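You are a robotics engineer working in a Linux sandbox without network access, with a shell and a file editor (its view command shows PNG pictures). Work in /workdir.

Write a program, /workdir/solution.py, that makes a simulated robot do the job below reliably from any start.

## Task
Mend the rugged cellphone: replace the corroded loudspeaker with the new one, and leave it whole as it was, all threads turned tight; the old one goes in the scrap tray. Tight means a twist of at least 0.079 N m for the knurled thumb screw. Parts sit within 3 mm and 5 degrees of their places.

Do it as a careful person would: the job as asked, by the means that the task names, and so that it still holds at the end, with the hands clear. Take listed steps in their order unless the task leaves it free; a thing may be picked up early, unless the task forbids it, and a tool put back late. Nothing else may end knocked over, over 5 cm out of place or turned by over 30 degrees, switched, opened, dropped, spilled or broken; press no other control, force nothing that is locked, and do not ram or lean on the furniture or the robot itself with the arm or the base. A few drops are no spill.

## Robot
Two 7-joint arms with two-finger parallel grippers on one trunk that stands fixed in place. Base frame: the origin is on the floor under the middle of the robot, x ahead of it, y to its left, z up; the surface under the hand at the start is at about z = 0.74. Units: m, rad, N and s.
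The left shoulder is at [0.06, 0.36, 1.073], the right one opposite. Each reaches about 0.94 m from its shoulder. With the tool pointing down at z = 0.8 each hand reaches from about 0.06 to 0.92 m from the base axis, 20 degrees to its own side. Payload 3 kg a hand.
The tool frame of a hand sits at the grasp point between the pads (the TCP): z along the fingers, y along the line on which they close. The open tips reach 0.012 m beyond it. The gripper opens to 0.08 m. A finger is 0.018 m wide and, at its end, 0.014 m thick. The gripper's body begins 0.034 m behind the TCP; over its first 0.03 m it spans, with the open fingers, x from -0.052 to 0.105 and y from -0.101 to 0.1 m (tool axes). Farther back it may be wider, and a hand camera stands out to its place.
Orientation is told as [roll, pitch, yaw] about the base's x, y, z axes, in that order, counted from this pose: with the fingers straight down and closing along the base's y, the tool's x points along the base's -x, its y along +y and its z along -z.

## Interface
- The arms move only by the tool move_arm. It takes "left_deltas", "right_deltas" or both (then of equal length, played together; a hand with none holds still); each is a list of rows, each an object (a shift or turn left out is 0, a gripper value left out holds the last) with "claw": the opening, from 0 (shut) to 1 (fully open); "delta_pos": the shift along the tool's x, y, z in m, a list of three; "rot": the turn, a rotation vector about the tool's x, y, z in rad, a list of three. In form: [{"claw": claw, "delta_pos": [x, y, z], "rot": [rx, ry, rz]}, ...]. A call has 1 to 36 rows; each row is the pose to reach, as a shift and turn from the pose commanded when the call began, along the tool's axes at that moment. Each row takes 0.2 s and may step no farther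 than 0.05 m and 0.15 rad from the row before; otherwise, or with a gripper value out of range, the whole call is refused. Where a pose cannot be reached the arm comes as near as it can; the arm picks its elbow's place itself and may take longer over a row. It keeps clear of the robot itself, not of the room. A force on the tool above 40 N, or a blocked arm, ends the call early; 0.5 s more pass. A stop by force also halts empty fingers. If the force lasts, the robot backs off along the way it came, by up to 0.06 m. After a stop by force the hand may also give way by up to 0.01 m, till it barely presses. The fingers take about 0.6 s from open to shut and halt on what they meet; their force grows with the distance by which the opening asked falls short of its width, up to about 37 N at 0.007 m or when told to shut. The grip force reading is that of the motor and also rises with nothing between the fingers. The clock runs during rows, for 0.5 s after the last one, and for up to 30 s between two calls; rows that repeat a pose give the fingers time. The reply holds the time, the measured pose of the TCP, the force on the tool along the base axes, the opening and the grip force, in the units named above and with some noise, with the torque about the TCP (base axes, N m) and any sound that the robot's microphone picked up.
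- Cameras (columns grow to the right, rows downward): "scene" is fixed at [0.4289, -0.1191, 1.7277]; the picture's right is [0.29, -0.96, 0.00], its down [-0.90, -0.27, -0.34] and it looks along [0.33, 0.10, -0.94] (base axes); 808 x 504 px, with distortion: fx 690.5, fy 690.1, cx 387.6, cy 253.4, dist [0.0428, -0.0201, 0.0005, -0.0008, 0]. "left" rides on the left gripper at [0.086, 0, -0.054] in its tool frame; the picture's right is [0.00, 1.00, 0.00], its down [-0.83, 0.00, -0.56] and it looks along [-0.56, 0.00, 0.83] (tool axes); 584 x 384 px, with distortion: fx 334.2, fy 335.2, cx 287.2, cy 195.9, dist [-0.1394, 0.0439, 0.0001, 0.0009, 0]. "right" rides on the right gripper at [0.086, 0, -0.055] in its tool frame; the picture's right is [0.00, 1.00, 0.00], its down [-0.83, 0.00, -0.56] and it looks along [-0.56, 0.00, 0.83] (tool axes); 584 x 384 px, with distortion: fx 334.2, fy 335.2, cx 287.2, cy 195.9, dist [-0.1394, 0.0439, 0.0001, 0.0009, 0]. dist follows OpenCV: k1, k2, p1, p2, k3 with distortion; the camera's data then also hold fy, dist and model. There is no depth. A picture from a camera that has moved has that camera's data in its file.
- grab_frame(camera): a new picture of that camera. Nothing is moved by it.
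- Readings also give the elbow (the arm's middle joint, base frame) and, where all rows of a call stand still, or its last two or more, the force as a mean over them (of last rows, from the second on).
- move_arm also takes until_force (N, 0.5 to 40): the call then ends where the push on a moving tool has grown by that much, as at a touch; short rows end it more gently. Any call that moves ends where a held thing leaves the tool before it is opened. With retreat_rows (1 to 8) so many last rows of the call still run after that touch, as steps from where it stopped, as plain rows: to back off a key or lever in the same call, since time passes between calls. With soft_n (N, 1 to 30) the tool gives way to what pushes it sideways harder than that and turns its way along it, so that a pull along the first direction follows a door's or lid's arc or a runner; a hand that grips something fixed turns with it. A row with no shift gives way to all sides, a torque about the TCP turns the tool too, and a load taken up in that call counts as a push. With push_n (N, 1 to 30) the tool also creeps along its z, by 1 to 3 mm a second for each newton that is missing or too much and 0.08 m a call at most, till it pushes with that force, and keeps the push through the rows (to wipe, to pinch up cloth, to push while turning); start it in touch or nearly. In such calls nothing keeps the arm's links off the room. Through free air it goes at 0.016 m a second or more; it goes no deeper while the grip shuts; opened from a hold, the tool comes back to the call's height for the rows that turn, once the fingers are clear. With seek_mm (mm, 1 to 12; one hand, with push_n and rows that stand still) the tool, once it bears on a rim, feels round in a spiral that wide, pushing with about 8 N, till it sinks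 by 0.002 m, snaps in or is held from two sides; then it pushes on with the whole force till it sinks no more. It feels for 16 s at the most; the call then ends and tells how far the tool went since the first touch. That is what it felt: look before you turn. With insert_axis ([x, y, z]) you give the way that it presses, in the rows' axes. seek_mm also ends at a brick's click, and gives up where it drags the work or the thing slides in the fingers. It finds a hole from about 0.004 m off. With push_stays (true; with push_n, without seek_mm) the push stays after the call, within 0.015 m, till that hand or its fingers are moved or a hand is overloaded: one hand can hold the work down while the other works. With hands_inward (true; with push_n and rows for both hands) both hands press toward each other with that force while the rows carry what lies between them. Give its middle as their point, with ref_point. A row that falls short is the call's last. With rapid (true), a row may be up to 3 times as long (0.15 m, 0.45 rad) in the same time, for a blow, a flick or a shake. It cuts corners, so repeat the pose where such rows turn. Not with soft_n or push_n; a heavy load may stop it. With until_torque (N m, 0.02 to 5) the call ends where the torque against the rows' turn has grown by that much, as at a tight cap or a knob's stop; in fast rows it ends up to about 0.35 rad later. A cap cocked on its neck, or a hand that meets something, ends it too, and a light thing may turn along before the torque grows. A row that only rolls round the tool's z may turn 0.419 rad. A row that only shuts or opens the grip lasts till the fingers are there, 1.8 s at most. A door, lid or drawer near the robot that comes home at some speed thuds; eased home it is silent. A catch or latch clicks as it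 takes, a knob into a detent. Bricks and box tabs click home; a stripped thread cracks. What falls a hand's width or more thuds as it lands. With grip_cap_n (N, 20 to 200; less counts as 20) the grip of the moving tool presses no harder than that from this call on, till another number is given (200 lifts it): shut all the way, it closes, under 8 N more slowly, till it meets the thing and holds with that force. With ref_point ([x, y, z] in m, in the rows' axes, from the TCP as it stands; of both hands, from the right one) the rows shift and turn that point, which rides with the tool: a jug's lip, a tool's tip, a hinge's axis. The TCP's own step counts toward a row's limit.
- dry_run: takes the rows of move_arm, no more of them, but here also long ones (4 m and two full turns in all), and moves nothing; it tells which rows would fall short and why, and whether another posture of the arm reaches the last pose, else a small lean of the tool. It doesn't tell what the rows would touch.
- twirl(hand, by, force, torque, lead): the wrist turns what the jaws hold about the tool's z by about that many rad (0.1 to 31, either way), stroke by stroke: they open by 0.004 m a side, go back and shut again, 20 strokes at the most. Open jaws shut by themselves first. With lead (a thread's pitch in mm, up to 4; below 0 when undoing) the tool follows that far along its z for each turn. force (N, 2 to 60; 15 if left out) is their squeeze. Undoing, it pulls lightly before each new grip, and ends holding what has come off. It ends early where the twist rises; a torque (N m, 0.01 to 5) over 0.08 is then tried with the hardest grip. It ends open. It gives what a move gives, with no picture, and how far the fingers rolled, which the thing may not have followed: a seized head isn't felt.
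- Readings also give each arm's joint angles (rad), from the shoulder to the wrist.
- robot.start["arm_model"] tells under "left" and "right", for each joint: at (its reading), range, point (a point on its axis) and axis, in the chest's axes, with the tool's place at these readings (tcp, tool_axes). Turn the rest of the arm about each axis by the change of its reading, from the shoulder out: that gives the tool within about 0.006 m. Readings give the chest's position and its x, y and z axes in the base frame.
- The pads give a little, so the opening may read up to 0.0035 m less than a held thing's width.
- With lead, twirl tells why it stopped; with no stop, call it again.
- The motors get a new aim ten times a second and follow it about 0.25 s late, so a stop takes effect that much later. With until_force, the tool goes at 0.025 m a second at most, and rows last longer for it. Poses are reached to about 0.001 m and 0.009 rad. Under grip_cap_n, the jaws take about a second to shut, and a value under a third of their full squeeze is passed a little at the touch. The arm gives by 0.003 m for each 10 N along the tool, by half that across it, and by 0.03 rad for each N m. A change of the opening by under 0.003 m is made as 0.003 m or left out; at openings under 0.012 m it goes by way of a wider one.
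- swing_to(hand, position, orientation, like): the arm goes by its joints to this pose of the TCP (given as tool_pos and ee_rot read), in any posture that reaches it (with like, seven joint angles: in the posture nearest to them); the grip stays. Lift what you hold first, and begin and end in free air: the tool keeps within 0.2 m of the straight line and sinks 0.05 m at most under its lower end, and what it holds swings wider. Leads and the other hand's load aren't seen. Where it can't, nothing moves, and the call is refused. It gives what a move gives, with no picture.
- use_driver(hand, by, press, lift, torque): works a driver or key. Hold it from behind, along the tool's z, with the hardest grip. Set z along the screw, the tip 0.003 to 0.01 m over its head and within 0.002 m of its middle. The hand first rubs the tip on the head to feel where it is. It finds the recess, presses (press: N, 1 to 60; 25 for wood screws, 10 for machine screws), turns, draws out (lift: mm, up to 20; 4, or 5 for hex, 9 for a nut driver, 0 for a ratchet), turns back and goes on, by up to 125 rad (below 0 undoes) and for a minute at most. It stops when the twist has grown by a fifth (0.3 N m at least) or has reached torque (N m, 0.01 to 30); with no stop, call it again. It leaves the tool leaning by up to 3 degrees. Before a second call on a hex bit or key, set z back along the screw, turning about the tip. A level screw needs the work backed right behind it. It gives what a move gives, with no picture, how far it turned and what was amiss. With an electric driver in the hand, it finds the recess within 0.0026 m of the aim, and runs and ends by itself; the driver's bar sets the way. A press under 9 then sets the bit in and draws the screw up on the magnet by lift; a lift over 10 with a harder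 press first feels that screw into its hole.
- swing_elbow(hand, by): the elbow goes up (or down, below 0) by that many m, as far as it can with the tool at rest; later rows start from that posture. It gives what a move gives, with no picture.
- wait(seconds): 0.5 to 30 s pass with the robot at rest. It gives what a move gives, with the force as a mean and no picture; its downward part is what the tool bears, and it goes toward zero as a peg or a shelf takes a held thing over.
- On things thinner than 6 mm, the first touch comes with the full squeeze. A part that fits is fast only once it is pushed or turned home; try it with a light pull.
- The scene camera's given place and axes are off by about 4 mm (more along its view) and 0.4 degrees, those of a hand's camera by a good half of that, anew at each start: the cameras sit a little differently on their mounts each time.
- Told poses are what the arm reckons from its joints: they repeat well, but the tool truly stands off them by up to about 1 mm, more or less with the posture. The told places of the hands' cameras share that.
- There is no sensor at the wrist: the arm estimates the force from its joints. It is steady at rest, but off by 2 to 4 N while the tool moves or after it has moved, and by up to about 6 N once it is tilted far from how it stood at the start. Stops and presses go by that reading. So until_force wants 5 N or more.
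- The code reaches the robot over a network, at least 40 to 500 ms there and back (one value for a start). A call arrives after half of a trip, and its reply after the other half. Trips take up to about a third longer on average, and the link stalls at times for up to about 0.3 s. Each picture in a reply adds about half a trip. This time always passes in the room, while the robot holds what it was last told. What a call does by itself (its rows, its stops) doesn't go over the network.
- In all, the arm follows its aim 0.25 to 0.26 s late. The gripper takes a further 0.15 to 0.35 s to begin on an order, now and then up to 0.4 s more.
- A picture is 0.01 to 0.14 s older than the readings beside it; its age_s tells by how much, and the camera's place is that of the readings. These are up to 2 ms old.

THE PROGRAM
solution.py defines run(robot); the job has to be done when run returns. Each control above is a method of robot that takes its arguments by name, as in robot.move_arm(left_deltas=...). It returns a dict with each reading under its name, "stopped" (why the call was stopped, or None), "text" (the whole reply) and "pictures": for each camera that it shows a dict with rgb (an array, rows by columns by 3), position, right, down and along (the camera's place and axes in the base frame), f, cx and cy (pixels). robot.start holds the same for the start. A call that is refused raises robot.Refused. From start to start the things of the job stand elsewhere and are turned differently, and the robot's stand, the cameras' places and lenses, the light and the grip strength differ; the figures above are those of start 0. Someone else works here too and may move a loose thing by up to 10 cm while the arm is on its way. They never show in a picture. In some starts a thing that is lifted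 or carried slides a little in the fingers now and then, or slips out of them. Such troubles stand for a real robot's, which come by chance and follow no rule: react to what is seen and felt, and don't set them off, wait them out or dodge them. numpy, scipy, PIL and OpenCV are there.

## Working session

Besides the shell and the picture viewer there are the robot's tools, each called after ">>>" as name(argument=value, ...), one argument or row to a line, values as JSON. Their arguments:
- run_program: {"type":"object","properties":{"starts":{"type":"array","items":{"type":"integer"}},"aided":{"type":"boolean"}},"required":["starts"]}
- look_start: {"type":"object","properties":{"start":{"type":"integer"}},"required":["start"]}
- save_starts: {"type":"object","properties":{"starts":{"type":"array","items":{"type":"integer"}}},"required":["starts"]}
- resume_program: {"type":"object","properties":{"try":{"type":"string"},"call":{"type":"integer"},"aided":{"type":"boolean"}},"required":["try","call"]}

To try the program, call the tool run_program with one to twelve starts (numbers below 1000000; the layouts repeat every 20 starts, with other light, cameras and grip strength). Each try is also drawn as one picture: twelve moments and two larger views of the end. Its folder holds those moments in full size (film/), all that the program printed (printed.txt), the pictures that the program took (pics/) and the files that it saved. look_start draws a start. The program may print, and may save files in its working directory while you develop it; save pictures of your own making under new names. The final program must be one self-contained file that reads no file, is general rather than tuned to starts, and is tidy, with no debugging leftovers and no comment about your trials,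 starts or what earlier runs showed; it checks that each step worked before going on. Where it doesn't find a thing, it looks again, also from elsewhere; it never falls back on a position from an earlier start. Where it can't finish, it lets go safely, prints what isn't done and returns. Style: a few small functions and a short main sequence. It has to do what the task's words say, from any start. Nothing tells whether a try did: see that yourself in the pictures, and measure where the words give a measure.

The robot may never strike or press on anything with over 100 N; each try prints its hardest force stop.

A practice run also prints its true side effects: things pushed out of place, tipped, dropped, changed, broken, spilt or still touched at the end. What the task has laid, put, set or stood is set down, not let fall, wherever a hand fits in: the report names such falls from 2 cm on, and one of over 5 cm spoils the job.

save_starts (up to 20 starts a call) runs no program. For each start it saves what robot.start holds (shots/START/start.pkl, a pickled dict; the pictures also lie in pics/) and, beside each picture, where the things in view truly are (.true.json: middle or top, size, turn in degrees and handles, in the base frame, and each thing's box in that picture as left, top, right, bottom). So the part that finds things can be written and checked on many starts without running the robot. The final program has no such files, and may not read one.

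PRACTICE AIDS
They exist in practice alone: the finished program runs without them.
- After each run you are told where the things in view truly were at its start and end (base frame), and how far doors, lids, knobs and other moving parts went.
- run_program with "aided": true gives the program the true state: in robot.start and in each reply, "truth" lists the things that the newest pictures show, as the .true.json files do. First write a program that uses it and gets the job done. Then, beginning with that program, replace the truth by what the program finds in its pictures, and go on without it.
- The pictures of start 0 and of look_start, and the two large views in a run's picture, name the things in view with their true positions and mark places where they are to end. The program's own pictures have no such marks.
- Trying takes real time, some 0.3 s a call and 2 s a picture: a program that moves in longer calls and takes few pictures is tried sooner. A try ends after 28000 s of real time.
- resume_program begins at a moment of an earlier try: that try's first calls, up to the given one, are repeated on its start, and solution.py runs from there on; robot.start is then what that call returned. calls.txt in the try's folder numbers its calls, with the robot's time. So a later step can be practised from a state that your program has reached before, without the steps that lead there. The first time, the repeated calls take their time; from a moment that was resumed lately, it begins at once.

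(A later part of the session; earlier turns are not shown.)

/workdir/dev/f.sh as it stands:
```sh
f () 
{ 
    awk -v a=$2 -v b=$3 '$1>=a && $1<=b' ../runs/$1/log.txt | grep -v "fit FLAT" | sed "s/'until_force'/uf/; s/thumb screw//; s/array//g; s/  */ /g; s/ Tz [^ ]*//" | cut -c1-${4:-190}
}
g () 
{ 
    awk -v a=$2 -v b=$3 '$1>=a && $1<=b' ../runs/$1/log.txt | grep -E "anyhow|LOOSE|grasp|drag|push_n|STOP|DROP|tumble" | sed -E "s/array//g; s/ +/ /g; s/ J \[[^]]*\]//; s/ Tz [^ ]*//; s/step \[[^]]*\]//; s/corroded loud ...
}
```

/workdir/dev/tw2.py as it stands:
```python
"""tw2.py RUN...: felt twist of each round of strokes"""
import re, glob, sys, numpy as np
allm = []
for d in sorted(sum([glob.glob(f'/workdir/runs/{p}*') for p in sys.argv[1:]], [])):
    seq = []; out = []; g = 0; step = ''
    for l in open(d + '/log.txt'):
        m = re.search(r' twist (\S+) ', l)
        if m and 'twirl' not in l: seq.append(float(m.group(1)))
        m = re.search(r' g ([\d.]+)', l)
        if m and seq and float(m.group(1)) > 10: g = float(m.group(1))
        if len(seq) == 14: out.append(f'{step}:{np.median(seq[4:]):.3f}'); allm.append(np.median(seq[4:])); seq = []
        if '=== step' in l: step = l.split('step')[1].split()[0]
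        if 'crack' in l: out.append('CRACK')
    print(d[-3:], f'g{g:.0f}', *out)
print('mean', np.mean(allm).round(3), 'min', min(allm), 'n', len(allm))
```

```bash
cd /workdir/dev; python3 tw2.py 063 | tail -1; python3 sm.py 063 | sed -E 's/( t[0-9-]+)+/ T/g; s/ HELD@[^ ]*//g' | cut -c1-420; . ./f.sh; n=$(grep "=== step 7" ../runs/063_start156/log.txt | awk '{print $1}'); f 063_start156 $n 275 200 | sed 's/ J \[[^]]*\]//'
```

```text
mean 0.109 min 0.07500000000000001 n 23
063_start156 g34 |0 |1 ok1.9 |2 ok1.0 |3 ok0.1 |4 ok-0.4 |5 ok0.1 |6 ok0.1 low@217:loudspeaker=0.52 |7 ok0.3 |8 seek[0.1,-1.3,1.4] any any any
     Stopped, as the inner frame is nowhere to be seen. Not done: put back the inner frame; put back the battery; put back the rear she
063_start157 g42 |0 |1 ok0.0 |2 ok3.3 |3 ok0.0 |4 ok-0.3 |5 low@181:frame=0.77 ok0.6 |6 ok-0.2 |7 ok0.1 |8 seek[-1.4,-0.2,-4.4] ok-0.2 |9 ok-0.5 |10 ok-0.1 |11 ok-0.0x2 T |12 ok0.2x2 T
063_start158 g38 |0 |1 ok2.1 |2 ok1.6 |3 ok0.4 |4 ok-0.7 |5 ok0.1 |6 ok0.1 |7 ok0.7 seek[-0.2,0.9,-2.0] ok-0.3 |8 SLIP@281 any ok-0.1 |9 ok-0.6 |10 ok0.1 |11 ok0.1x2 T |12 FAIL@471:5.6 ok-0.0x2 T
063_start159 g35 |0 |1 ok-0.1 |2 ok1.4 |3 ok0.3 |4 ok-0.5 |5 ok0.2 |6 ok0.2 low@211:loudspeaker=0.45 |7 ok0.6 |8 ok0.2 |9 ok-0.7 |10 ok0.3 |11 ok0.1x2 T |12 ok-0.0x2 T
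063_start160 g43 |0 |1 ok2.4 |2 ok3.3 |3 ok0.3 |4 ok-0.8 |5 ok-0.0 |6 ok0.1 |7 ok0.2 |8 ok-0.3 |9 ok-0.8 |10 ok0.1 |11 ok0.3x2 T |12 ok0.1x2 T
063_start161 g35 |0 |1 ok2.1 |2 ok2.7 |3 ok0.1 |4 ok0.0 |5 low@176:frame=0.67 ok0.5 |6 ok0.0 low@214:loudspeaker=0.45 |7 seek[-0.4,-0.8,-1.8] ok0.4 |8 seek[-1.4,1.0,0.1] ok0.1 |9 ok-0.1 |10 ok0.1 |11 ok0.2x2 T |12 ok-0.0x2 T
063_start162 g33 |0 |1 FAIL@107:10.0x8 ok1.8x2 |2 ok1.4x2 |3 ok0.4 |4 ok-0.6 |5 ok0.5 |6 ok0.4 low@267:loudspeaker=0.51 |7 ok0.5 |8 SLIP@311 any ok0.1 |9 ok-0.6 |10 ok-0.2 |11 ok0.3x2 T |12 ok0.2x2 T
063_start163 g33 |0 |1 ok2.4 |2 ok4.2x2 |3 ok-0.2 |4 ok-0.5 |5 ok0.7 |6 ok0.1 low@228:loudspeaker=0.53 |7 ok0.4 |8 ok0.3 |9 ok-0.5 |10 ok0.3 |11 ok0.6x2 T |12 ok-0.0x2 T
063_start164 g43 |0 |1 ok2.5 |2 ok1.3 |3 ok-0.0 |4 ok-0.6 |5 ok-0.3 |6 ok-0.1 low@219:loudspeaker=0.5 |7 ok0.6 |8 seek[-1.7,0.6,-4.2] ok-0.2 |9 ok-0.6 |10 ok0.3 |11 ok-0.0x2 T |12 ok0.3x2 T
063_start165 g35 |0 |1 ok1.5x2 |2 ok1.5x2 |3 ok0.3 |4 ok-0.7 |5 ok-0.3 |6 ok-0.3 low@226:loudspeaker=0.5 |7 seek[-1.6,-0.3,-1.9] ok0.3 |8 ok-0.3 |9 ok-0.8 |10 ok0.1 |11 ok1.1x2 T |12 ok0.3x2 T
063_start166 g35 |0 |1 ok2.0 |2 ok1.9 |3 ok0.6 |4 ok-0.6 |5 ok1.2 |6 ok0.0 |7 ok0.6 |8 ok0.3 |9 ok0.0 |10 any NOGRIP@319 ok0.1 |11 ok0.5x2 T |12 ok0.2x2 T
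063_start167 g36 |0 |1 ok-0.1 |2 ok1.1 |3 ok0.1 |4 ok-0.4 |5 ok-0.0 |6 ok-0.2 low@221:loudspeaker=0.51 |7 ok0.3 |8 ok-0.0 |9 ok-0.6 |10 ok0.0 |11 ok0.3x2 T |12 ok0.1x2 T
 223 703.0 fit LOOSE scrap tray [65, 66] [ 588.5 -180.3 761.8 0.3 -0.7 0.4] 0.97 step [-0.3 0.1 0.1 0.4 -0.7 0.2] true None
 223 703.0 === step 7 fit the new loudspeaker
 224 707.0 move_ l 16 [447.9 399.8 999.3 0.0 -0.2 -0.3] F [-2.1 0.1 -1.4] w 0.0798 g 0.1 
 225 710.7 move_ r 16 [619.0 32.0 825.9 89.9 0.2 0.0] F [ 0.5 0.6 -2.5] w 0.08 g 0.1 
 227 712.3 move_ r 4 [659.6 31.6 807.1 89.8 0.1 0.0] F [-0.5 1.2 -2.7] w 0.08 g 0.0 
 228 712.3 fit LOOSE speaker pocket [67, 68] [658.6 33.0 760.4 -89.7 0.4 -0.4] 0.93 step [-0.3 0.2 -0.3 -0.4 0.4 0.3] true None
 229 714.0 move_ r 5 [692.7 -62.4 827.4 89.8 0.1 0.0] F [ 1.2 2.1 -3.7] w 0.08 g 0.0 
 231 715.6 move_ r 4 [731.8 -62.0 807.3 94.7 0.2 0.1] F [ 1.7 1.5 -2.3] w 0.08 g 0.1 
 232 715.6 fit LOOSE new loudspeaker [69, 70] [731.8 -62.2 759.5 -84.9 -0.1 -0.3] 1.0 step [ 0.5 -0.2 0.6 -0.3 -0.1 0.3] true None
 233 717.2 move_ r 2 [731.9 -62.0 807.4 94.7 0.2 0.1] F [ 1.7 1.5 -2.2] w 0.042 g 0.1 
 234 721.8 move_ r 20 {uf: 8} [732.2 -61.2 768.3 95.2 0.0 -0.3] F [ 1.1 0.8 -2.0] w 0.042 g 0.0 
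 235 723.5 move_ r 1 [732.2 -61.2 768.4 95.2 0.0 -0.3] F [ 1.1 0.7 -2.0] w 0.0268 g 33.6 
 235 723.5 grasp ok new loudspeaker [731.8 -61.8 768.0 94.9 -0.0 0.0] true None
 236 725.4 move_ r 6 {uf: 20} [732.2 -61.2 800.7 95.2 0.0 -0.3] F [-0.2 1.6 -3.4] w 0.0268 g 32.8 
 237 729.3 move_ r 17 [658.7 33.3 800.9 90.1 -0.2 -0.2] F [ 0.8 1.4 -1.2] w 0.0268 g 33.0 
 238 729.3 fit HELD new loudspeaker [71] [658.9 32.5 792.2 -89.9 -0.0 0.2] 1.0 step [ 0.3 0.1 0.7 -0.0 -0.2 -0.0] true None
 238 729.3 put new loudspeaker grip [ -0.9 -0.1 -8.7 180.0 -0.2 -0.0] goal [658.5 32.3 768.0 -90.0 -0.0 -0.0]
 239 730.2 move_ r 1 [658.5 33.3 798.0 90.1 -0.2 -0.2] F [ 0.1 0.5 -1.3] w 0.0268 g 32.7 
 240 733.6 move_ r 13 {uf: 6} [658.3 33.6 777.0 90.1 -0.1 -0.2] F [ 0.3 0.5 -1.4] w 0.0268 g 33.2 STOP 
 240 733.6 put done True dz 0.3 true None
 241 734.7 move_ r 1 [658.3 33.5 776.9 90.1 -0.1 -0.2] F [ 0.4 0.5 -1.9] w 0.0418 g 0.1 
 242 736.5 move_ r 6 {uf: 20} [658.3 33.0 807.7 90.1 -0.1 -0.2] F [ 1.5 1.5 -3.1] w 0.0418 g 0.1 
 243 737.9 move_ r 4 [618.5 32.3 832.6 90.1 0.0 0.0] F [ 1.8 3.4 -3.4] w 0.0798 g 0.0 
 245 739.4 move_ r 4 [658.7 32.4 813.4 90.1 0.0 0.0] F [ 0.2 1.6 -0.8] w 0.0798 g 0.1 
 246 739.4 fit LOOSE new loudspeaker [72, 73] [658.6 32.7 768.4 -89.8 0.2 -0.2] 1.0 step [ 0.0 -0.0 0.1 -0.2 0.2 0.2] true None
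 246 739.4 === step 8 put back the inner frame
 247 743.7 move_ r 14 [ 450.3 -399.8 999.9 0.0 0.1 -0.3] F [ 1.9 2.5 -2.0] w 0.0798 g 0.0 
 248 745.2 swing l 0 {'by': 0.2} [448.7 399.5 999.1 0.1 -0.2 -0.2] F [-2.5 0.0 -1.3] w 0.0798 g 0.1 ['left hand out of reach, approached as far as the arm can: row 1']
 249 748.9 move_ l 16 [617.7 59.3 844.1 -89.9 -0.3 0.1] F [-0.5 1.5 -1.4] w 0.0798 g 0.1 
 251 750.5 move_ l 4 [658.1 60.2 823.7 -89.8 -0.3 0.1] F [-2.1 -0.4 -0.8] w 0.0798 g 0.0 
 252 750.5 fit LOOSE open phone [74, 75] [658.4 59.6 778.4 -89.8 0.1 0.3] 1.0 step [-0.1 -0.0 0.1 0.3 0.1 0.1] true None
 253 753.2 move_ l 10 [523.4 125.7 827.8 -41.3 0.2 0.3] F [-2.4 2.4 -1.3] w 0.0798 g 0.1 
 255 754.7 move_ l 4 [549.6 156.4 807.6 -41.4 -0.2 -0.2] F [ 0.3 2.4 -0.7] w 0.0798 g 0.0 
 256 754.7 fit LOOSE inner frame [76, 77] [549.8 156.0 742.0 -41.3 -0.1 -0.3] 0.94 step [ 0.0 -0.0 0.2 -0.3 -0.1 -0.0] true None
 257 756.4 move_ l 2 [549.6 156.4 807.6 -41.4 -0.2 -0.2] F [ 0.2 2.3 -0.7] w 0.0608 g 0.1 
 258 761.9 move_ l 25 {uf: 8} [549.9 155.4 758.5 -41.3 0.1 0.2] F [0.3 1.0 0.2] w 0.0608 g 0.0 
 259 763.1 move_ l 3 {uf: 8} [549.6 155.7 752.2 -41.3 0.1 0.1] F [ 0.2 1.4 -0.5] w 0.0608 g 0.1 
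 260 764.8 move_ l 1 [549.5 155.6 752.2 -41.3 0.1 0.1] F [ 0.1 1.2 -1.3] w 0.0458 g 32.6 
 260 764.8 grasp ok inner frame [549.8 156.0 752.0 -41.3 -0.0 -0.0] true None
 261 767.1 move_ l 8 {uf: 20} [549.5 155.7 795.9 -41.3 0.1 0.1] F [ 0.0 2.5 -1.3] w 0.0458 g 32.7 
 262 767.9 move_ l 1 [549.5 155.6 795.7 -41.3 0.1 0.1] F [ 0.0 2.5 -1.3] w 0.0458 g 33.1 
 263 772.2 move_ l 19 [658.6 59.2 794.9 -41.4 0.2 0.1] F [ 0.5 3.7 -2.6] w 0.0458 g 32.8 
 264 775.4 move_ l 13 [659.1 59.4 794.6 -89.8 0.2 0.0] F [-0.2 1.2 -2.2] w 0.0458 g 33.2 
 265 775.4 fit HELD inner frame [78] [659.2 59.7 785.0 -89.6 -1.3 0.1] 0.88 step [-0.2 0.1 0.6 0.1 -1.3 0.2] true None
 265 775.4 put inner frame grip [-0.3 0.1 -9.6 0.2 -1.5 0.0] goal [658.3 59.6 770.4 -89.9 0.0 0.0]
 266 776.3 move_ l 1 [657.8 58.8 791.6 -89.8 1.7 0.0] F [ 1.6 1.5 -2.5] w 0.0458 g 33.2 
 267 778.4 move_ l 9 {uf: 6} [658.0 58.9 781.6 -89.8 1.6 0.1] F [0.2 0.4 0.2] w 0.0458 g 33.1 STOP 
 268 790.5 move_ l 3 {'push_n': 8, 'seek_mm': 3} [658.5 57.3 781.9 -90.9 1.7 0.2] F [ 1.2 1.4 -0.1] w 0.0259 g 0.2 STOP ['the left tool went since the first touch: [0.0001, -0.0013
 269 792.7 move_ l 1 [658.6 58.2 781.5 -90.7 2.0 0.1] F [0.4 1.9 1.1] w 0.0614 g 0.1 
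 270 794.3 move_ l 5 {uf: 20} [657.9 58.3 804.6 -91.2 1.6 0.4] F [ 0.1 1.0 -1.0] w 0.0614 g 0.1 
 271 799.1 move_ l 21 [637.6 46.3 867.8 34.2 0.2 -0.4] F [ 0.9 1.2 -1.6] w 0.08 g 0.0 
 273 801.1 move_ l 7 [633.7 58.2 870.2 0.0 0.2 0.2] F [-0.9 0.8 0.4] w 0.08 g 0.1 
 275 803.4 move_ l 8 [637.8 71.7 870.1 -34.2 0.1 0.3] F [ 0.5 1.2 -1.9] w 0.08 g 0.1 
```

```bash
cd /workdir; ls; ls dev | head -80; wc -l dev/sol.py
```

```text
dev
pics
runs
shots
solution.py
start0
R.pkl
R_sp.pkl
a.png
b.png
core.py
e1.py
e10.py
e11.py
e12.py
e13.py
e14.py
e15.py
e16.py
e17.py
e18.py
e19.py
e2.py
e3.py
e4.py
e5.py
e6.py
e7.py
e8.py
e9.py
ed.py
f.sh
hook.py
lg.sh
lk.py
loc.py
mf.py
mk8.sh
mont.py
p.out
p.py
pv.py
res.py
s4.py
sc0.png
sc1.png
sc2.png
sc3.png
sl.py
sm.py
sol.py
sol_v1.py
sol_v2.py
sol_v3.py
sol_v4.py
sol_v5.py
sol_v6.py
sol_v7.py
t1.py
t10.py
t11.py
t12.py
t13.py
t14.py
t15.py
t16.py
t17.py
t18.py
t19.py
t2.py
t20.py
t21.py
t22.py
t23.py
t24.py
t25.py
t26.py
t3.py
t4.py
t5.py
t6.py
t7.py
t8.py
t9.py
tr.py
tw.py
951 dev/sol.py
```

```bash
cd /workdir/dev; sed -n 1,480p sol.py
```

```text
"""Replace the loudspeaker of a rugged cellphone, looking with the two hand cameras.

Poses are 4x4 matrices in the base frame. A part's pose lies in the middle of its top face,
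z up, x along the phone; a hand's pose is its TCP, z up along the fingers, y across the jaws.
"""
from collections import namedtuple
from itertools import chain, product

import cv2
import numpy as np
from scipy.spatial.transform import Rotation

MM = 0.001
TABLE = 0.74
TIPS = 0.0125      # from the TCP to the ends of the fingers
CLEAR = 0.041      # above the table: the top of the closed phone
REACH = 0.79       # from the shoulder, with the fingers straight down
ALONG = -np.pi / 2  # the yaw at which the phone is first looked for
PITCH = 0.8        # of the thumb screws, in mm
TIGHT = 0.079      # N m
THREAD = 0.0042    # the way of a thumb screw from resting on its thread to tight
GAP = 0.007        # between a part and an open finger
SMALL = 0.03       # a load narrower than this doesn't block the camera's view
STEEP = 0.6        # a part that tilts more than this has overturned
NOD = 0.45         # the most that the hand can lean near the table, any way
LEAN = 0.96        # the most that it can lean away from its camera
TRIES = 6
TAPS = np.array([(0, 0), (-2, 0), (2, 0), (-1, 2), (-1, -2), (1, -2), (1, 2), (4, 0), (-4, 0)]) * 0.52 * MM
CELL, CELLS = 0.004, 100  # of a map of the table: the size of a cell, and how many lie each side of its middle
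FLIP = np.diag([-1.0, 1.0, -1.0, 1.0])


class Stuck(Exception):
    """A step can't be finished."""


class Slipped(Exception):
    """The held part has left the fingers."""


# ---------------------------------------------------------------- geometry

def pose(x=0.0, y=0.0, z=0.0, yaw=0.0, pitch=0.0, roll=0.0):
    m = np.eye(4)
    m[:3, :3] = Rotation.from_euler('ZXY', [yaw, roll, pitch]).as_matrix()
    m[:3, 3] = x, y, z
    return m


def numbers(m):
    return np.r_[m[:3, 3], Rotation.from_matrix(m[:3, :3]).as_euler('ZXY')[[0, 2, 1]]]


def nudge(m, step):
    """The pose shifted by step[:3] and turned by step[3:], in its own axes."""
    change = np.eye(4)
    change[:3, :3] = Rotation.from_rotvec(step[3:]).as_matrix()
    change[:3, 3] = step[:3]
    return m @ change


def offset(a, b):
    """The step that nudges a to b."""
    change = np.linalg.inv(a) @ b
    return np.r_[change[:3, 3], Rotation.from_matrix(change[:3, :3]).as_rotvec()]


def place(at, points):
    return points @ at[:3, :3].T + at[:3, 3]


def raised(m, by):
    return pose(z=by) @ m


def at_height(m, z):
    return raised(m, z - m[2, 3])


def level(m):
    return pose(*numbers(m)[:4])


def apart(a, b):
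    return np.linalg.norm(a[:2, 3] - b[:2, 3])


def tilt(m):
    return np.arccos(np.clip(m[2, 2], -1, 1))


def eased(m, most):
    """The pose turned toward level till it tilts by no more than that."""
    axis = np.cross(m[2, :3], (0, 0, 1))
    return nudge(m, np.r_[0, 0, 0, axis / (np.linalg.norm(axis) + 1e-9) * min(0.0, most - tilt(m))])


def heading(a, b):
    """The yaw of the line between two poses, taken in its outward sense."""
    return wrap(np.arctan2(*(b - a)[1::-1, 3]), np.pi)


def wrap(angle, period=2 * np.pi):
    return (angle + period / 2) % period - period / 2


# ---------------------------------------------------------------- what the parts look like

LIGHT = np.array([1.0, 0.0, 0.0])
DARK = -np.array([0.5, 0.7, 0.0])
GOLD = np.array([0.7, 0.0, -0.7])
RED = np.array([0.7, -0.7, 0.0])
RUST = np.array([0.9, -0.5, 0.0])
STEEL = np.array([0.2, -0.2, 0.8])
PALE = np.array([0.7, -0.5, 0.4])
GREY = np.array([3.0, -3.0, 0.0])


def spaced(count):
    count = int(round(count))
    return (np.arange(count) + 0.5) / max(count, 1) * 2 - 1


def edge(tone, long, wide, corner=0.0, x=0.0, y=0.0, z=0.0, wall=0.0, gap=2.0, keep=None):
    """Points round a rounded rectangle (mm). For each, five vectors: its place, the edge's direction,
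    the way in, the change of colour on going in, and the way to the foot of its wall."""
    half = [long / 2 - corner, wide / 2 - corner]
    rows = []
    for side in range(4):
        c, s = np.cos(side * np.pi / 2), np.sin(side * np.pi / 2)
        out, along = half[side % 2], half[1 - side % 2]
        local = [(out + corner, t * along, 0.0) for t in spaced(2 * along / gap)]
        local += [(out + corner * np.cos(t), along + corner * np.sin(t), t)
                  for t in (spaced(corner * np.pi / 2 / gap) + 1) * np.pi / 4]
        rows += [(x + c * u - s * v, y + s * u + c * v, t + side * np.pi / 2) for u, v, t in local]
    return np.array([[(u * MM, v * MM, z * MM), (-np.sin(t), np.cos(t), 0), (-np.cos(t), -np.sin(t), 0), tone,
                      (0, 0, wall * MM)] for u, v, t in rows if keep is None or keep(u, v)])


def ring(tone, size, **where):
    return edge(tone, size, size, size / 2, gap=min(size / 5, 2), **where)


def flank(model, x, z):
    """A model drawn on the side of a part that is up when it has pitched over, round that point (mm)."""
    turned = model @ pose(pitch=np.pi / 2)[:3, :3]
    turned[:, 0] += x * MM, 0, z * MM
    turned[:, 3] = model[:, 3]
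    return turned


def knurl(up):
    """The two rims of a lying screw's head, as far down as its band shines."""
    rims = [edge(PALE, 16.2, 16.2, 8.1, z=z, gap=1.2, keep=lambda u, v: u < -up) for z in (-0.5, -7.5)]
    rims[0][:, 2], rims[1][:, 2] = (0, 0, -1), (0, 0, 1)
    return np.vstack(rims)


def shank(tone, end):
    """The outline of a lying screw's shank, from its tip to so far past its middle (mm)."""
    return flank(edge(tone, 10, 2.7, 0.8, gap=1.2, keep=lambda u, v: u < end), -0.8, -13)


# height: of the top over the foot; least: the share of its edges that has to be seen;
# twin: the turn after which it looks the same; width: between the jaws; rise: of the TCP over the top in a grip;
# guises: further models, each with a pitch at which the part can rest
Part = namedtuple('Part', 'name model height least twin width rise guises', defaults=(2 * np.pi, 0.0, 0.0, ()))
ROUND = 0.001

SHELL = Part('rear shell', np.vstack(
    [edge(DARK, 33.9, 39.9, 4, x=-6), ring(DARK, 10.7, x=-35), edge(GOLD, 127.2, 57.2, 9, wall=-20, gap=8)]
    + [edge(DARK, 1.65, 22, x=x, gap=5.4) for x in (21, 25, 29, 33, 37)]), 0.020, 0.6, width=0.058, rise=-0.002)
BATTERY = Part('battery', np.vstack(
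    [edge(LIGHT, 44.3, 35.35, x=4.2)] + [edge(GOLD, 5.8, 5.15, x=-23.7, y=y, keep=lambda u, v: u > -26)
                                         for y in (-8, 0, 8)]), 0.008, 0.7, width=0.038, rise=0.006)
FRAME = Part('inner frame', np.vstack(
    [edge(LIGHT, 94.7, 46.8, gap=2.5, keep=lambda u, v: abs(u) > 34), ring(DARK, 4.4, x=-40.7),
     edge(GOLD, 6, 24, x=-30.9, z=4, wall=-4, gap=1.5, keep=lambda u, v: u < -31.4)]
    + [edge(DARK, 1.1, 18, x=x, gap=6) for x in (34.6, 37.1)]), 0.002, 0.6, width=0.047, rise=0.010)
NEW = Part('new loudspeaker', np.vstack(
    [edge(DARK, 12.9, 19.8, 3, z=-1, gap=1.2), edge(LIGHT, 7.4, 12.1, 1.7, z=-1, gap=1.2)]),
    0.007, 0.7, np.pi, 0.028, 0.009, [(flank(edge(STEEL, 6, 28, 0.5, wall=-19, gap=1.2), -10, -4), np.pi / 2),
                                      (edge(STEEL, 20, 28, 2, z=-7, wall=6, gap=1.2), np.pi)])
OLD = Part('corroded loudspeaker', edge(RUST, 20, 28, 2, z=-1, gap=1.2), 0.007, 0.58, np.pi, 0.028, 0.009,
           [(edge(tone, 20, 28, 2, z=-1, wall=-6, gap=1.2), 0.0) for tone in (-RED, GOLD)]
           + [(flank(edge(tone, 6, 28, 0.5, wall=-19, gap=1.2), -10, -4), np.pi / 2) for tone in (-RED, GOLD)])
SCREW = Part('thumb screw', ring(STEEL, 16, z=-0.6), 0.018, 0.7, ROUND, 0.016, 0.0035,
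             [(np.vstack([knurl(3.5), shank(PALE, 0)]), 1.0),
              (np.vstack([ring(GREY, 15.7, z=-0.3, wall=-7), shank(GREY, 0)]), 1.0),
              (np.vstack([knurl(4), shank(PALE, 3)]), np.pi / 2), (ring(STEEL, 16, z=-7.5), np.pi)])
UPPER, LOWER = SCREW._replace(name='upper thumb screw'), SCREW._replace(name='lower thumb screw')
TIP = SCREW._replace(model=edge(DARK, 3.2, 3.2, 1.6, z=-18, gap=0.5, keep=lambda u, v: u < 0.2))
POSTS = Part('open phone', np.vstack([ring(GOLD, 9.45, x=x) for x in (-55.3, 55.3)]), 0.0385, 0.7, np.pi)
POCKET = Part('speaker pocket', np.vstack(
    [edge(GOLD, 3.4, 5.4, y=y, gap=1) for y in (-6, 6)] + [edge(DARK, 23.2, 31.4, z=3, wall=-3)]), 0.021, 0.65, np.pi)
STAND = Part('screw stand', edge(DARK, 35.8, 89.7, wall=-2, gap=3), 0.002, 0.75, np.pi)
TRAY = Part('scrap tray', edge(RED, 85.5, 111, 8, z=-2, wall=-16.5, gap=5), 0.022, 0.55, np.pi)
REST = Part('spare part rest', edge(LIGHT, 70, 70, 8, gap=4), 0.003, 0.75, np.pi / 2)

# how far a fit may move a pose (m, rad): lying flat, flat at any height, lying anyhow, between the jaws
FLAT = np.array([1, 1, 1e-6, 1e-5, 1e-5, 1])
LEVEL = np.array([1, 1, 0.003, 1e-5, 1e-5, 1])
LOOSE = np.array([1, 1, 0.005, 0.05, 0.05, 1])
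FREE = np.array([1, 1, 1, 0.5, 0.5, 1])
HELD = np.array([0.005, 0.001, 0.002, 0.005, 0.02, 0.01])
SIDEWAYS = np.array([0.005, 0.002, 1e-6, 1e-5, 1e-5, 1e-5])


# ---------------------------------------------------------------- seeing

def project(rows, onto):
    """The places and inward normals of an outline under a mapping onto a plane."""
    uv, along, inward = (onto(rows[:, 0] + 1e-4 * way) for way in (0, rows[:, 1], rows[:, 2]))
    normal = (along - uv)[:, ::-1] * [1, -1]
    normal /= np.linalg.norm(normal, axis=1)[:, None] + 1e-15
    return uv, normal * np.sign(np.sum(normal * (inward - uv), 1))[:, None]


class Look:
    """One picture of a hand camera."""

    def __init__(self, picture, hand, mount):
        self.lens, self.hand, self.camera = picture, hand, hand @ mount
        self.rgb = cv2.GaussianBlur(picture['rgb'].astype(np.float32), (0, 0), 0.6)

    def pixels(self, points, camera=None):
        camera = self.camera if camera is None else camera
        ahead = (points - camera[:3, 3]) @ camera[:3, :3]
        x, y = (np.clip(ahead[..., k] / np.maximum(ahead[..., 2], MM), -2, 2) for k in (0, 1))
        k1, k2, p1, p2, k3 = self.lens['dist']
        r = x * x + y * y
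        grow = 1 + r * (k1 + r * (k2 + r * k3))
        u = x * grow + 2 * p1 * x * y + p2 * (r + 2 * x * x)
        v = y * grow + 2 * p2 * x * y + p1 * (r + 2 * y * y)
        return np.stack([self.lens['f'] * u + self.lens['cx'], self.lens['fy'] * v + self.lens['cy']], -1)

    def inside(self, uv):
        return np.all((uv > 3) & (uv < np.array(self.rgb.shape[1::-1]) - 4), -1)

    def colours(self, uv, rgb=None):
        return cv2.remap(self.rgb if rgb is None else rgb, uv.astype(np.float32), None, cv2.INTER_CUBIC,
                         borderMode=cv2.BORDER_REPLICATE)

    def pixel_size(self, at):
        return np.linalg.norm(self.camera[:3, 3] - at[:3, 3]) / self.lens['f']

    def top_view(self, at, cells, cell):
        """The plane of a pose seen from above (rows along its x), and which cells are in the picture."""
        x, y = np.mgrid[-cells:cells + 1, -cells:cells + 1] * cell
        uv = self.pixels(place(at, np.dstack([x, y, 0 * x])))
        soft = cv2.GaussianBlur(self.rgb, (0, 0), 0.5 * cell / self.pixel_size(at))
        return self.colours(uv, soft), self.inside(uv)

    def outline(self, model, at):
        """The model as the camera sees it: a wall that faces the camera ends at its foot."""
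        eye, model = place(np.linalg.inv(at), self.camera[:3, 3]), model.copy()
        facing = np.sum((eye - model[:, 0]) * model[:, 2], 1) < 0
        model[facing, 0] += model[facing, 4]
        return model

    def edges(self, model, at, reach):
        """Pairs each point of the model with the best edge within so many pixels.
        Gives the points, their edges' pixels and normals, and how many points might have been paired."""
        rows = self.outline(model, at)
        uv, normal = project(rows, lambda points: self.pixels(place(at, points)))
        steps = np.arange(-reach - 1, reach + 1.1, 0.5)
        colours = self.colours(uv[:, None] + steps[:, None] * normal[:, None])
        profile = np.einsum('nsc,nc->ns', colours, rows[:, 3])
        slope = (profile[:, 2:] - profile[:, :-2]) / (colours.mean((1, 2))[:, None] + 15)
        peak = (slope[:, 1:-1] >= slope[:, 2:]) & (slope[:, 1:-1] > slope[:, :-2])
        best = np.argmax(slope[:, 1:-1] * peak / (1 + (steps[2:-2] / reach) ** 2), 1)
        each = np.arange(len(rows))
        before, top, after = (slope[each, best + k] for k in range(3))
        shift = steps[best + 2] + 0.25 * (after - before) / np.maximum(2 * top - before - after, 1e-6)
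        seen = self.inside(uv)
        good = seen & peak[each, best] & (top > 0.04)
        return rows[good, 0], (uv + shift[:, None] * normal)[good], normal[good], max(seen.sum(), 0.6 * len(rows))

    def misses(self, edges, at, camera=None):
        points, uv, normal, _ = edges
        return np.sum((self.pixels(place(at, points), camera) - uv) * normal, 1)

    def match(self, part, at):
        """The share of the part's edges that the picture shows where they belong."""
        edges = self.edges(part.model, at, 2)
        return np.sum(np.abs(self.misses(edges, at)) < 1) / edges[3]


def solve(misses, step, give, reach):
    """Least squares that heeds stray edges little and keeps the step to about `give`."""
    for _ in range(3):
        miss = misses(step)
        weight = 1 / np.hypot(1, miss / max(0.4, reach / 4))
        slopes = np.array([misses(step + 1e-6 * unit) - miss for unit in np.eye(len(step))]) * 1e6
        step = step - np.linalg.lstsq(np.vstack([(slopes * weight).T, np.diag(1 / give)]),
                                      np.r_[miss * weight, step / give], rcond=None)[0]
    return step


def fit(looks, part, guess, give, reach=8):
    """Pulls the part's model onto the pictures' edges; gives its pose and how well it matches."""
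    flat, step = level(guess), np.zeros(6)
    lie = np.linalg.inv(flat) @ guess
    for pixels in (reach, reach * 0.6, 3, 2):
        edges = [(look, look.edges(part.model, nudge(flat, step) @ lie, pixels)) for look in looks]
        step = solve(lambda x: np.concatenate([look.misses(each, nudge(flat, x) @ lie) for look, each in edges]),
                     step, give, pixels)
    at = nudge(flat, step) @ lie
    return at, np.mean([look.match(part, at) for look in looks])


def candidates(look, model, near, spread, turn, lie=np.eye(4)):
    """The three poses within a distance and a turn of a level pose at which the picture is most like the model,
    each with how many pixels it may be off."""
    size = np.linalg.norm(model[:, 0], axis=1).max()
    cell = max(size / 22, look.pixel_size(near), spread / 100)
    border = int(max(size * 1.3, 0.02) / cell) + 2
    top, seen = look.top_view(near, int(spread / cell) + border, cell)
    top = np.log(np.maximum(cv2.GaussianBlur(top, (0, 0), 0.7), 0) + 20)
    field = np.dstack(np.gradient(top, axis=(0, 1)))
    field *= seen[..., None] / (np.linalg.norm(field, axis=2, keepdims=True) + 0.05)
    eye = place(np.linalg.inv(near), look.camera[:3, 3])

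    def shadow(points):
        return (eye + (points - eye) * (eye[2] / (eye[2] - points[:, 2:])))[:, :2]

    best, best_yaw = -np.inf, 0.0
    for yaw in turn * spaced(max(1, 2 * turn * size / cell / 1.5)):
        turned = pose(yaw=yaw) @ lie
        rows = look.outline(model, near @ turned)
        points, normals = project(rows, lambda points: shadow(place(turned, points)))
        stamp = np.zeros((2 * border + 1, 2 * border + 1, 6), np.float32)
        cells = np.clip(np.round(points / cell).astype(int) + border, 0, 2 * border)
        np.add.at(stamp, tuple(cells.T), (normals[:, :, None] * rows[:, None, 3] / len(rows)).reshape(-1, 6))
        score = cv2.matchTemplate(field.astype(np.float32), stamp, cv2.TM_CCORR)
        best_yaw = np.where(score > best, yaw, best_yaw)
        best = np.maximum(score, best)
    for _ in range(3):
        row, column = np.unravel_index(np.argmax(best), best.shape)
        x, y = (np.array([row, column]) - len(best) // 2) * cell
        yield near @ pose(x, y, 0, best_yaw[row, column]) @ lie, 3 + 2 * cell / look.pixel_size(near)
        cv2.circle(best, (int(column), int(row)), max(2, border // 3), -1e9, -1)


def search(look, part, near, spread, turn=np.pi):
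    """The poses near a pose, and tilted like it, at which a picture shows the part; the likeliest first."""
    flat = level(near)
    guesses = candidates(look, part.model, flat, spread, min(turn, part.twin / 2), np.linalg.inv(flat) @ near)
    found = [fit([look], part, at, LEVEL, reach) for at, reach in [*guesses, (near, 8)]]
    return [at for at, match in sorted(found, key=lambda each: -each[1]) if match > 0.45]


def extent(part):
    """Half the part's length."""
    return np.abs(part.model[:, 0, 0]).max()


def shapes(part):
    """The part with each of its models, and the pitch at which that holds."""
    return [(part, 0.0)] + [(part._replace(model=model), pitch) for model, pitch in part.guises]


def bare(look, near):
    """A map of the table round a place: 1 in the cells that show nothing else."""
    top, seen = look.top_view(pose(*near[:2, 3], TABLE), CELLS, CELL)
    tint = np.log(np.maximum(top, 0) + 10)
    tint -= np.median(tint[seen], 0)
    shade = tint.mean(2)
    return np.uint8(seen & (np.abs(tint - shade[..., None]).max(2) < 0.1) & (np.abs(shade) < 0.5))


def free_spots(look, near, needed):
    """The places on the table with so much bare room round them, the nearest first."""
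    room = cv2.distanceTransform(np.pad(bare(look, near), 1), cv2.DIST_L2, 5)[1:-1, 1:-1] * CELL
    steps = (np.argwhere(room > needed) - CELLS) * CELL
    return (pose(*(near[:2, 3] + step), TABLE) for step in sorted(steps, key=np.linalg.norm))


def anyhow(looks, part, near, spread):
    """The poses, in any attitude and at any height, at which several looks show the part, each with a score
    that is high where it matches well, shows its face and has bare table round it; the best first."""
    lies = [(shape, pose(pitch=pitch)) for shape, pitch in shapes(part)]
    if part.width > SMALL:
        lies += [(part, pose(**{way: by})) for way in ('pitch', 'roll') for by in (0.35, -0.35, 0.7, -0.7)]
    found, alone = [], cv2.blur(np.mean([bare(look, near) for look in looks], 0), (11, 11))
    for look, (shape, lie) in product(looks, lies):
        for at, _ in candidates(look, shape.model, pose(*near[:2, 3], TABLE + 0.02), spread,
                                np.pi if tilt(lie) else part.twin / 2, lie):
            ray = look.camera[:3, 3] - at[:3, 3]
            at = max((pose(*ray / ray[2] * up) @ at for up in np.arange(-0.021, 0.04, 0.003)),
                     key=lambda at: sum(each.match(shape, at) for each in looks))
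            for reach in (16, 8) if part.width > SMALL else (8,):
                at, match = fit(looks, shape, at, LEVEL if part.twin == ROUND else FREE, reach)
            if match > 0.52 and min(at[2, 3], (at @ pose(z=-part.height))[2, 3]) > TABLE - 0.004:
                cell = np.clip((at - near)[:2, 3] / CELL + CELLS, 0, 2 * CELLS).astype(int)
                found.append((match + 0.15 * (shape is part) + 0.4 * alone[tuple(cell)], at))
    return sorted(found, key=lambda each: -each[0])


# ---------------------------------------------------------------- moving

class Hand:
    """One arm with its camera. Rows count from the pose last told, so that is kept as `aim`."""

    def __init__(self, robot, side):
        self.robot, self.side, self.sign, self.load = robot, side, {'left': 1, 'right': -1}[side], None
        self.read(robot.start)
        self.aim = self.at
        self.shoulder = np.add(robot.start['chest position'], robot.start['arm_model'][side]['point'][0])
        low, high = robot.start['arm_model'][side]['range'][6]
        self.wrist_middle, self.wrist_reach = (low + high) / 2, (high - low) / 2 - 0.1
        picture, camera = robot.start['pictures'][side], np.eye(4)
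        camera[:3] = np.transpose([picture[key] for key in ('right', 'down', 'along', 'position')])
        self.mount = nudge(np.eye(4), offset(self.at, camera))

    def read(self, reply):
        roll, pitch, yaw = reply[self.side + '_ee_rot']
        self.at = pose(*reply[self.side + '_tool_pos'], yaw, pitch) @ pose(roll=roll)
        self.width, self.stopped = reply[self.side + '_width'], reply['stopped']
        self.swivel, self.wrist = reply[self.side + '_joint angles'][2::4]
        self.twist = reply[self.side + '_torque'][2]

    def bearing(self, at):
        return np.arctan2(*(at[:3, 3] - self.shoulder)[1::-1])

    def strain(self, at):
        """How far a place lies beyond reach with the fingers straight down."""
        return max(0.0, np.linalg.norm((at[:3, 3] - self.shoulder)[:2]) - REACH)

    def easy_yaw(self, at):
        """The yaw at which the wrist would stand in the middle of its range at that place."""
        return (numbers(self.aim)[3] - self.sign * (self.wrist - self.wrist_middle)
                + self.bearing(at) - self.bearing(self.aim))

    def facing(self, at):
        """The two wrists are mirror images: the right hand takes things the other way round."""
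        return at if self.side == 'left' else at @ pose(yaw=np.pi)

    def leaning(self, at):
        """The pose with the fingers leaning outward as far as is needed to reach it."""
        out, lean = self.bearing(at), np.eye(4)
        lean[:3, 3] = at[:3, 3]
        return lean @ pose(yaw=out, pitch=-5 * self.strain(at)) @ pose(yaw=-out) @ np.linalg.inv(lean) @ at

    def over(self, at):
        """The pose high enough for the fingers and their load to pass over everything."""
        return at_height(at, max(at[2, 3], TABLE + CLEAR + TIPS + (self.load.height if self.load else 0.014)))

    def play(self, path, opening=None, **options):
        steps = [offset(self.aim @ FLIP, at @ FLIP).tolist() for at in path]
        rows = [dict(delta_pos=step[:3], rot=step[3:]) for step in steps]
        if opening is not None:
            rows[0]['claw'] = min(opening / 0.08, 1.0)
        self.read(self.robot.move_arm(**{self.side + '_deltas': rows}, **options))
        self.aim = self.at if self.stopped else path[-1]
        if self.load and (self.width < self.load.width - 0.005 or 'left the tool' in (self.stopped or '')):
            self.load = None
            raise Slipped('a part has slipped out of the fingers')

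    def move(self, goal, opening=None, step=None, settle=0, **options):
        """Goes straight to a pose, turning the way round that the wrist allows."""
        pace, turn = (0.008, 0.08) if self.load else (0.04, 0.12)
        start, end, middle = numbers(self.aim), numbers(goal), self.easy_yaw(goal)
        end[3] = middle + np.clip(wrap(end[3] - middle), -self.wrist_reach, self.wrist_reach)
        rows = max(np.linalg.norm((end - start)[:3]) / (step or pace), np.linalg.norm((end - start)[3:]) / turn)
        goal = pose(*end)
        path = [pose(*each) for each in np.linspace(start, end, int(rows) + 2)[1:]] + [goal] * settle
        for first in range(0, len(path), 25):
            self.play(path[first:first + 25], opening, **options)
            if self.stopped and options:
                return
            if self.stopped:
                raise Stuck(f'the {self.side} arm was stopped: {self.stopped}')
        if settle:
            miss = offset(goal, self.at)
            self.aim = nudge(goal, miss / 2 if np.linalg.norm(miss * [1, 1, 1, 0.1, 0.1, 0.1]) < 0.0025 else miss)

    def lower(self, goal, force=6, step=0.002):
        """Goes down gently to a pose, or as far as it can; gives the height that is left."""
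        self.move(goal, step=step, until_force=force)
```

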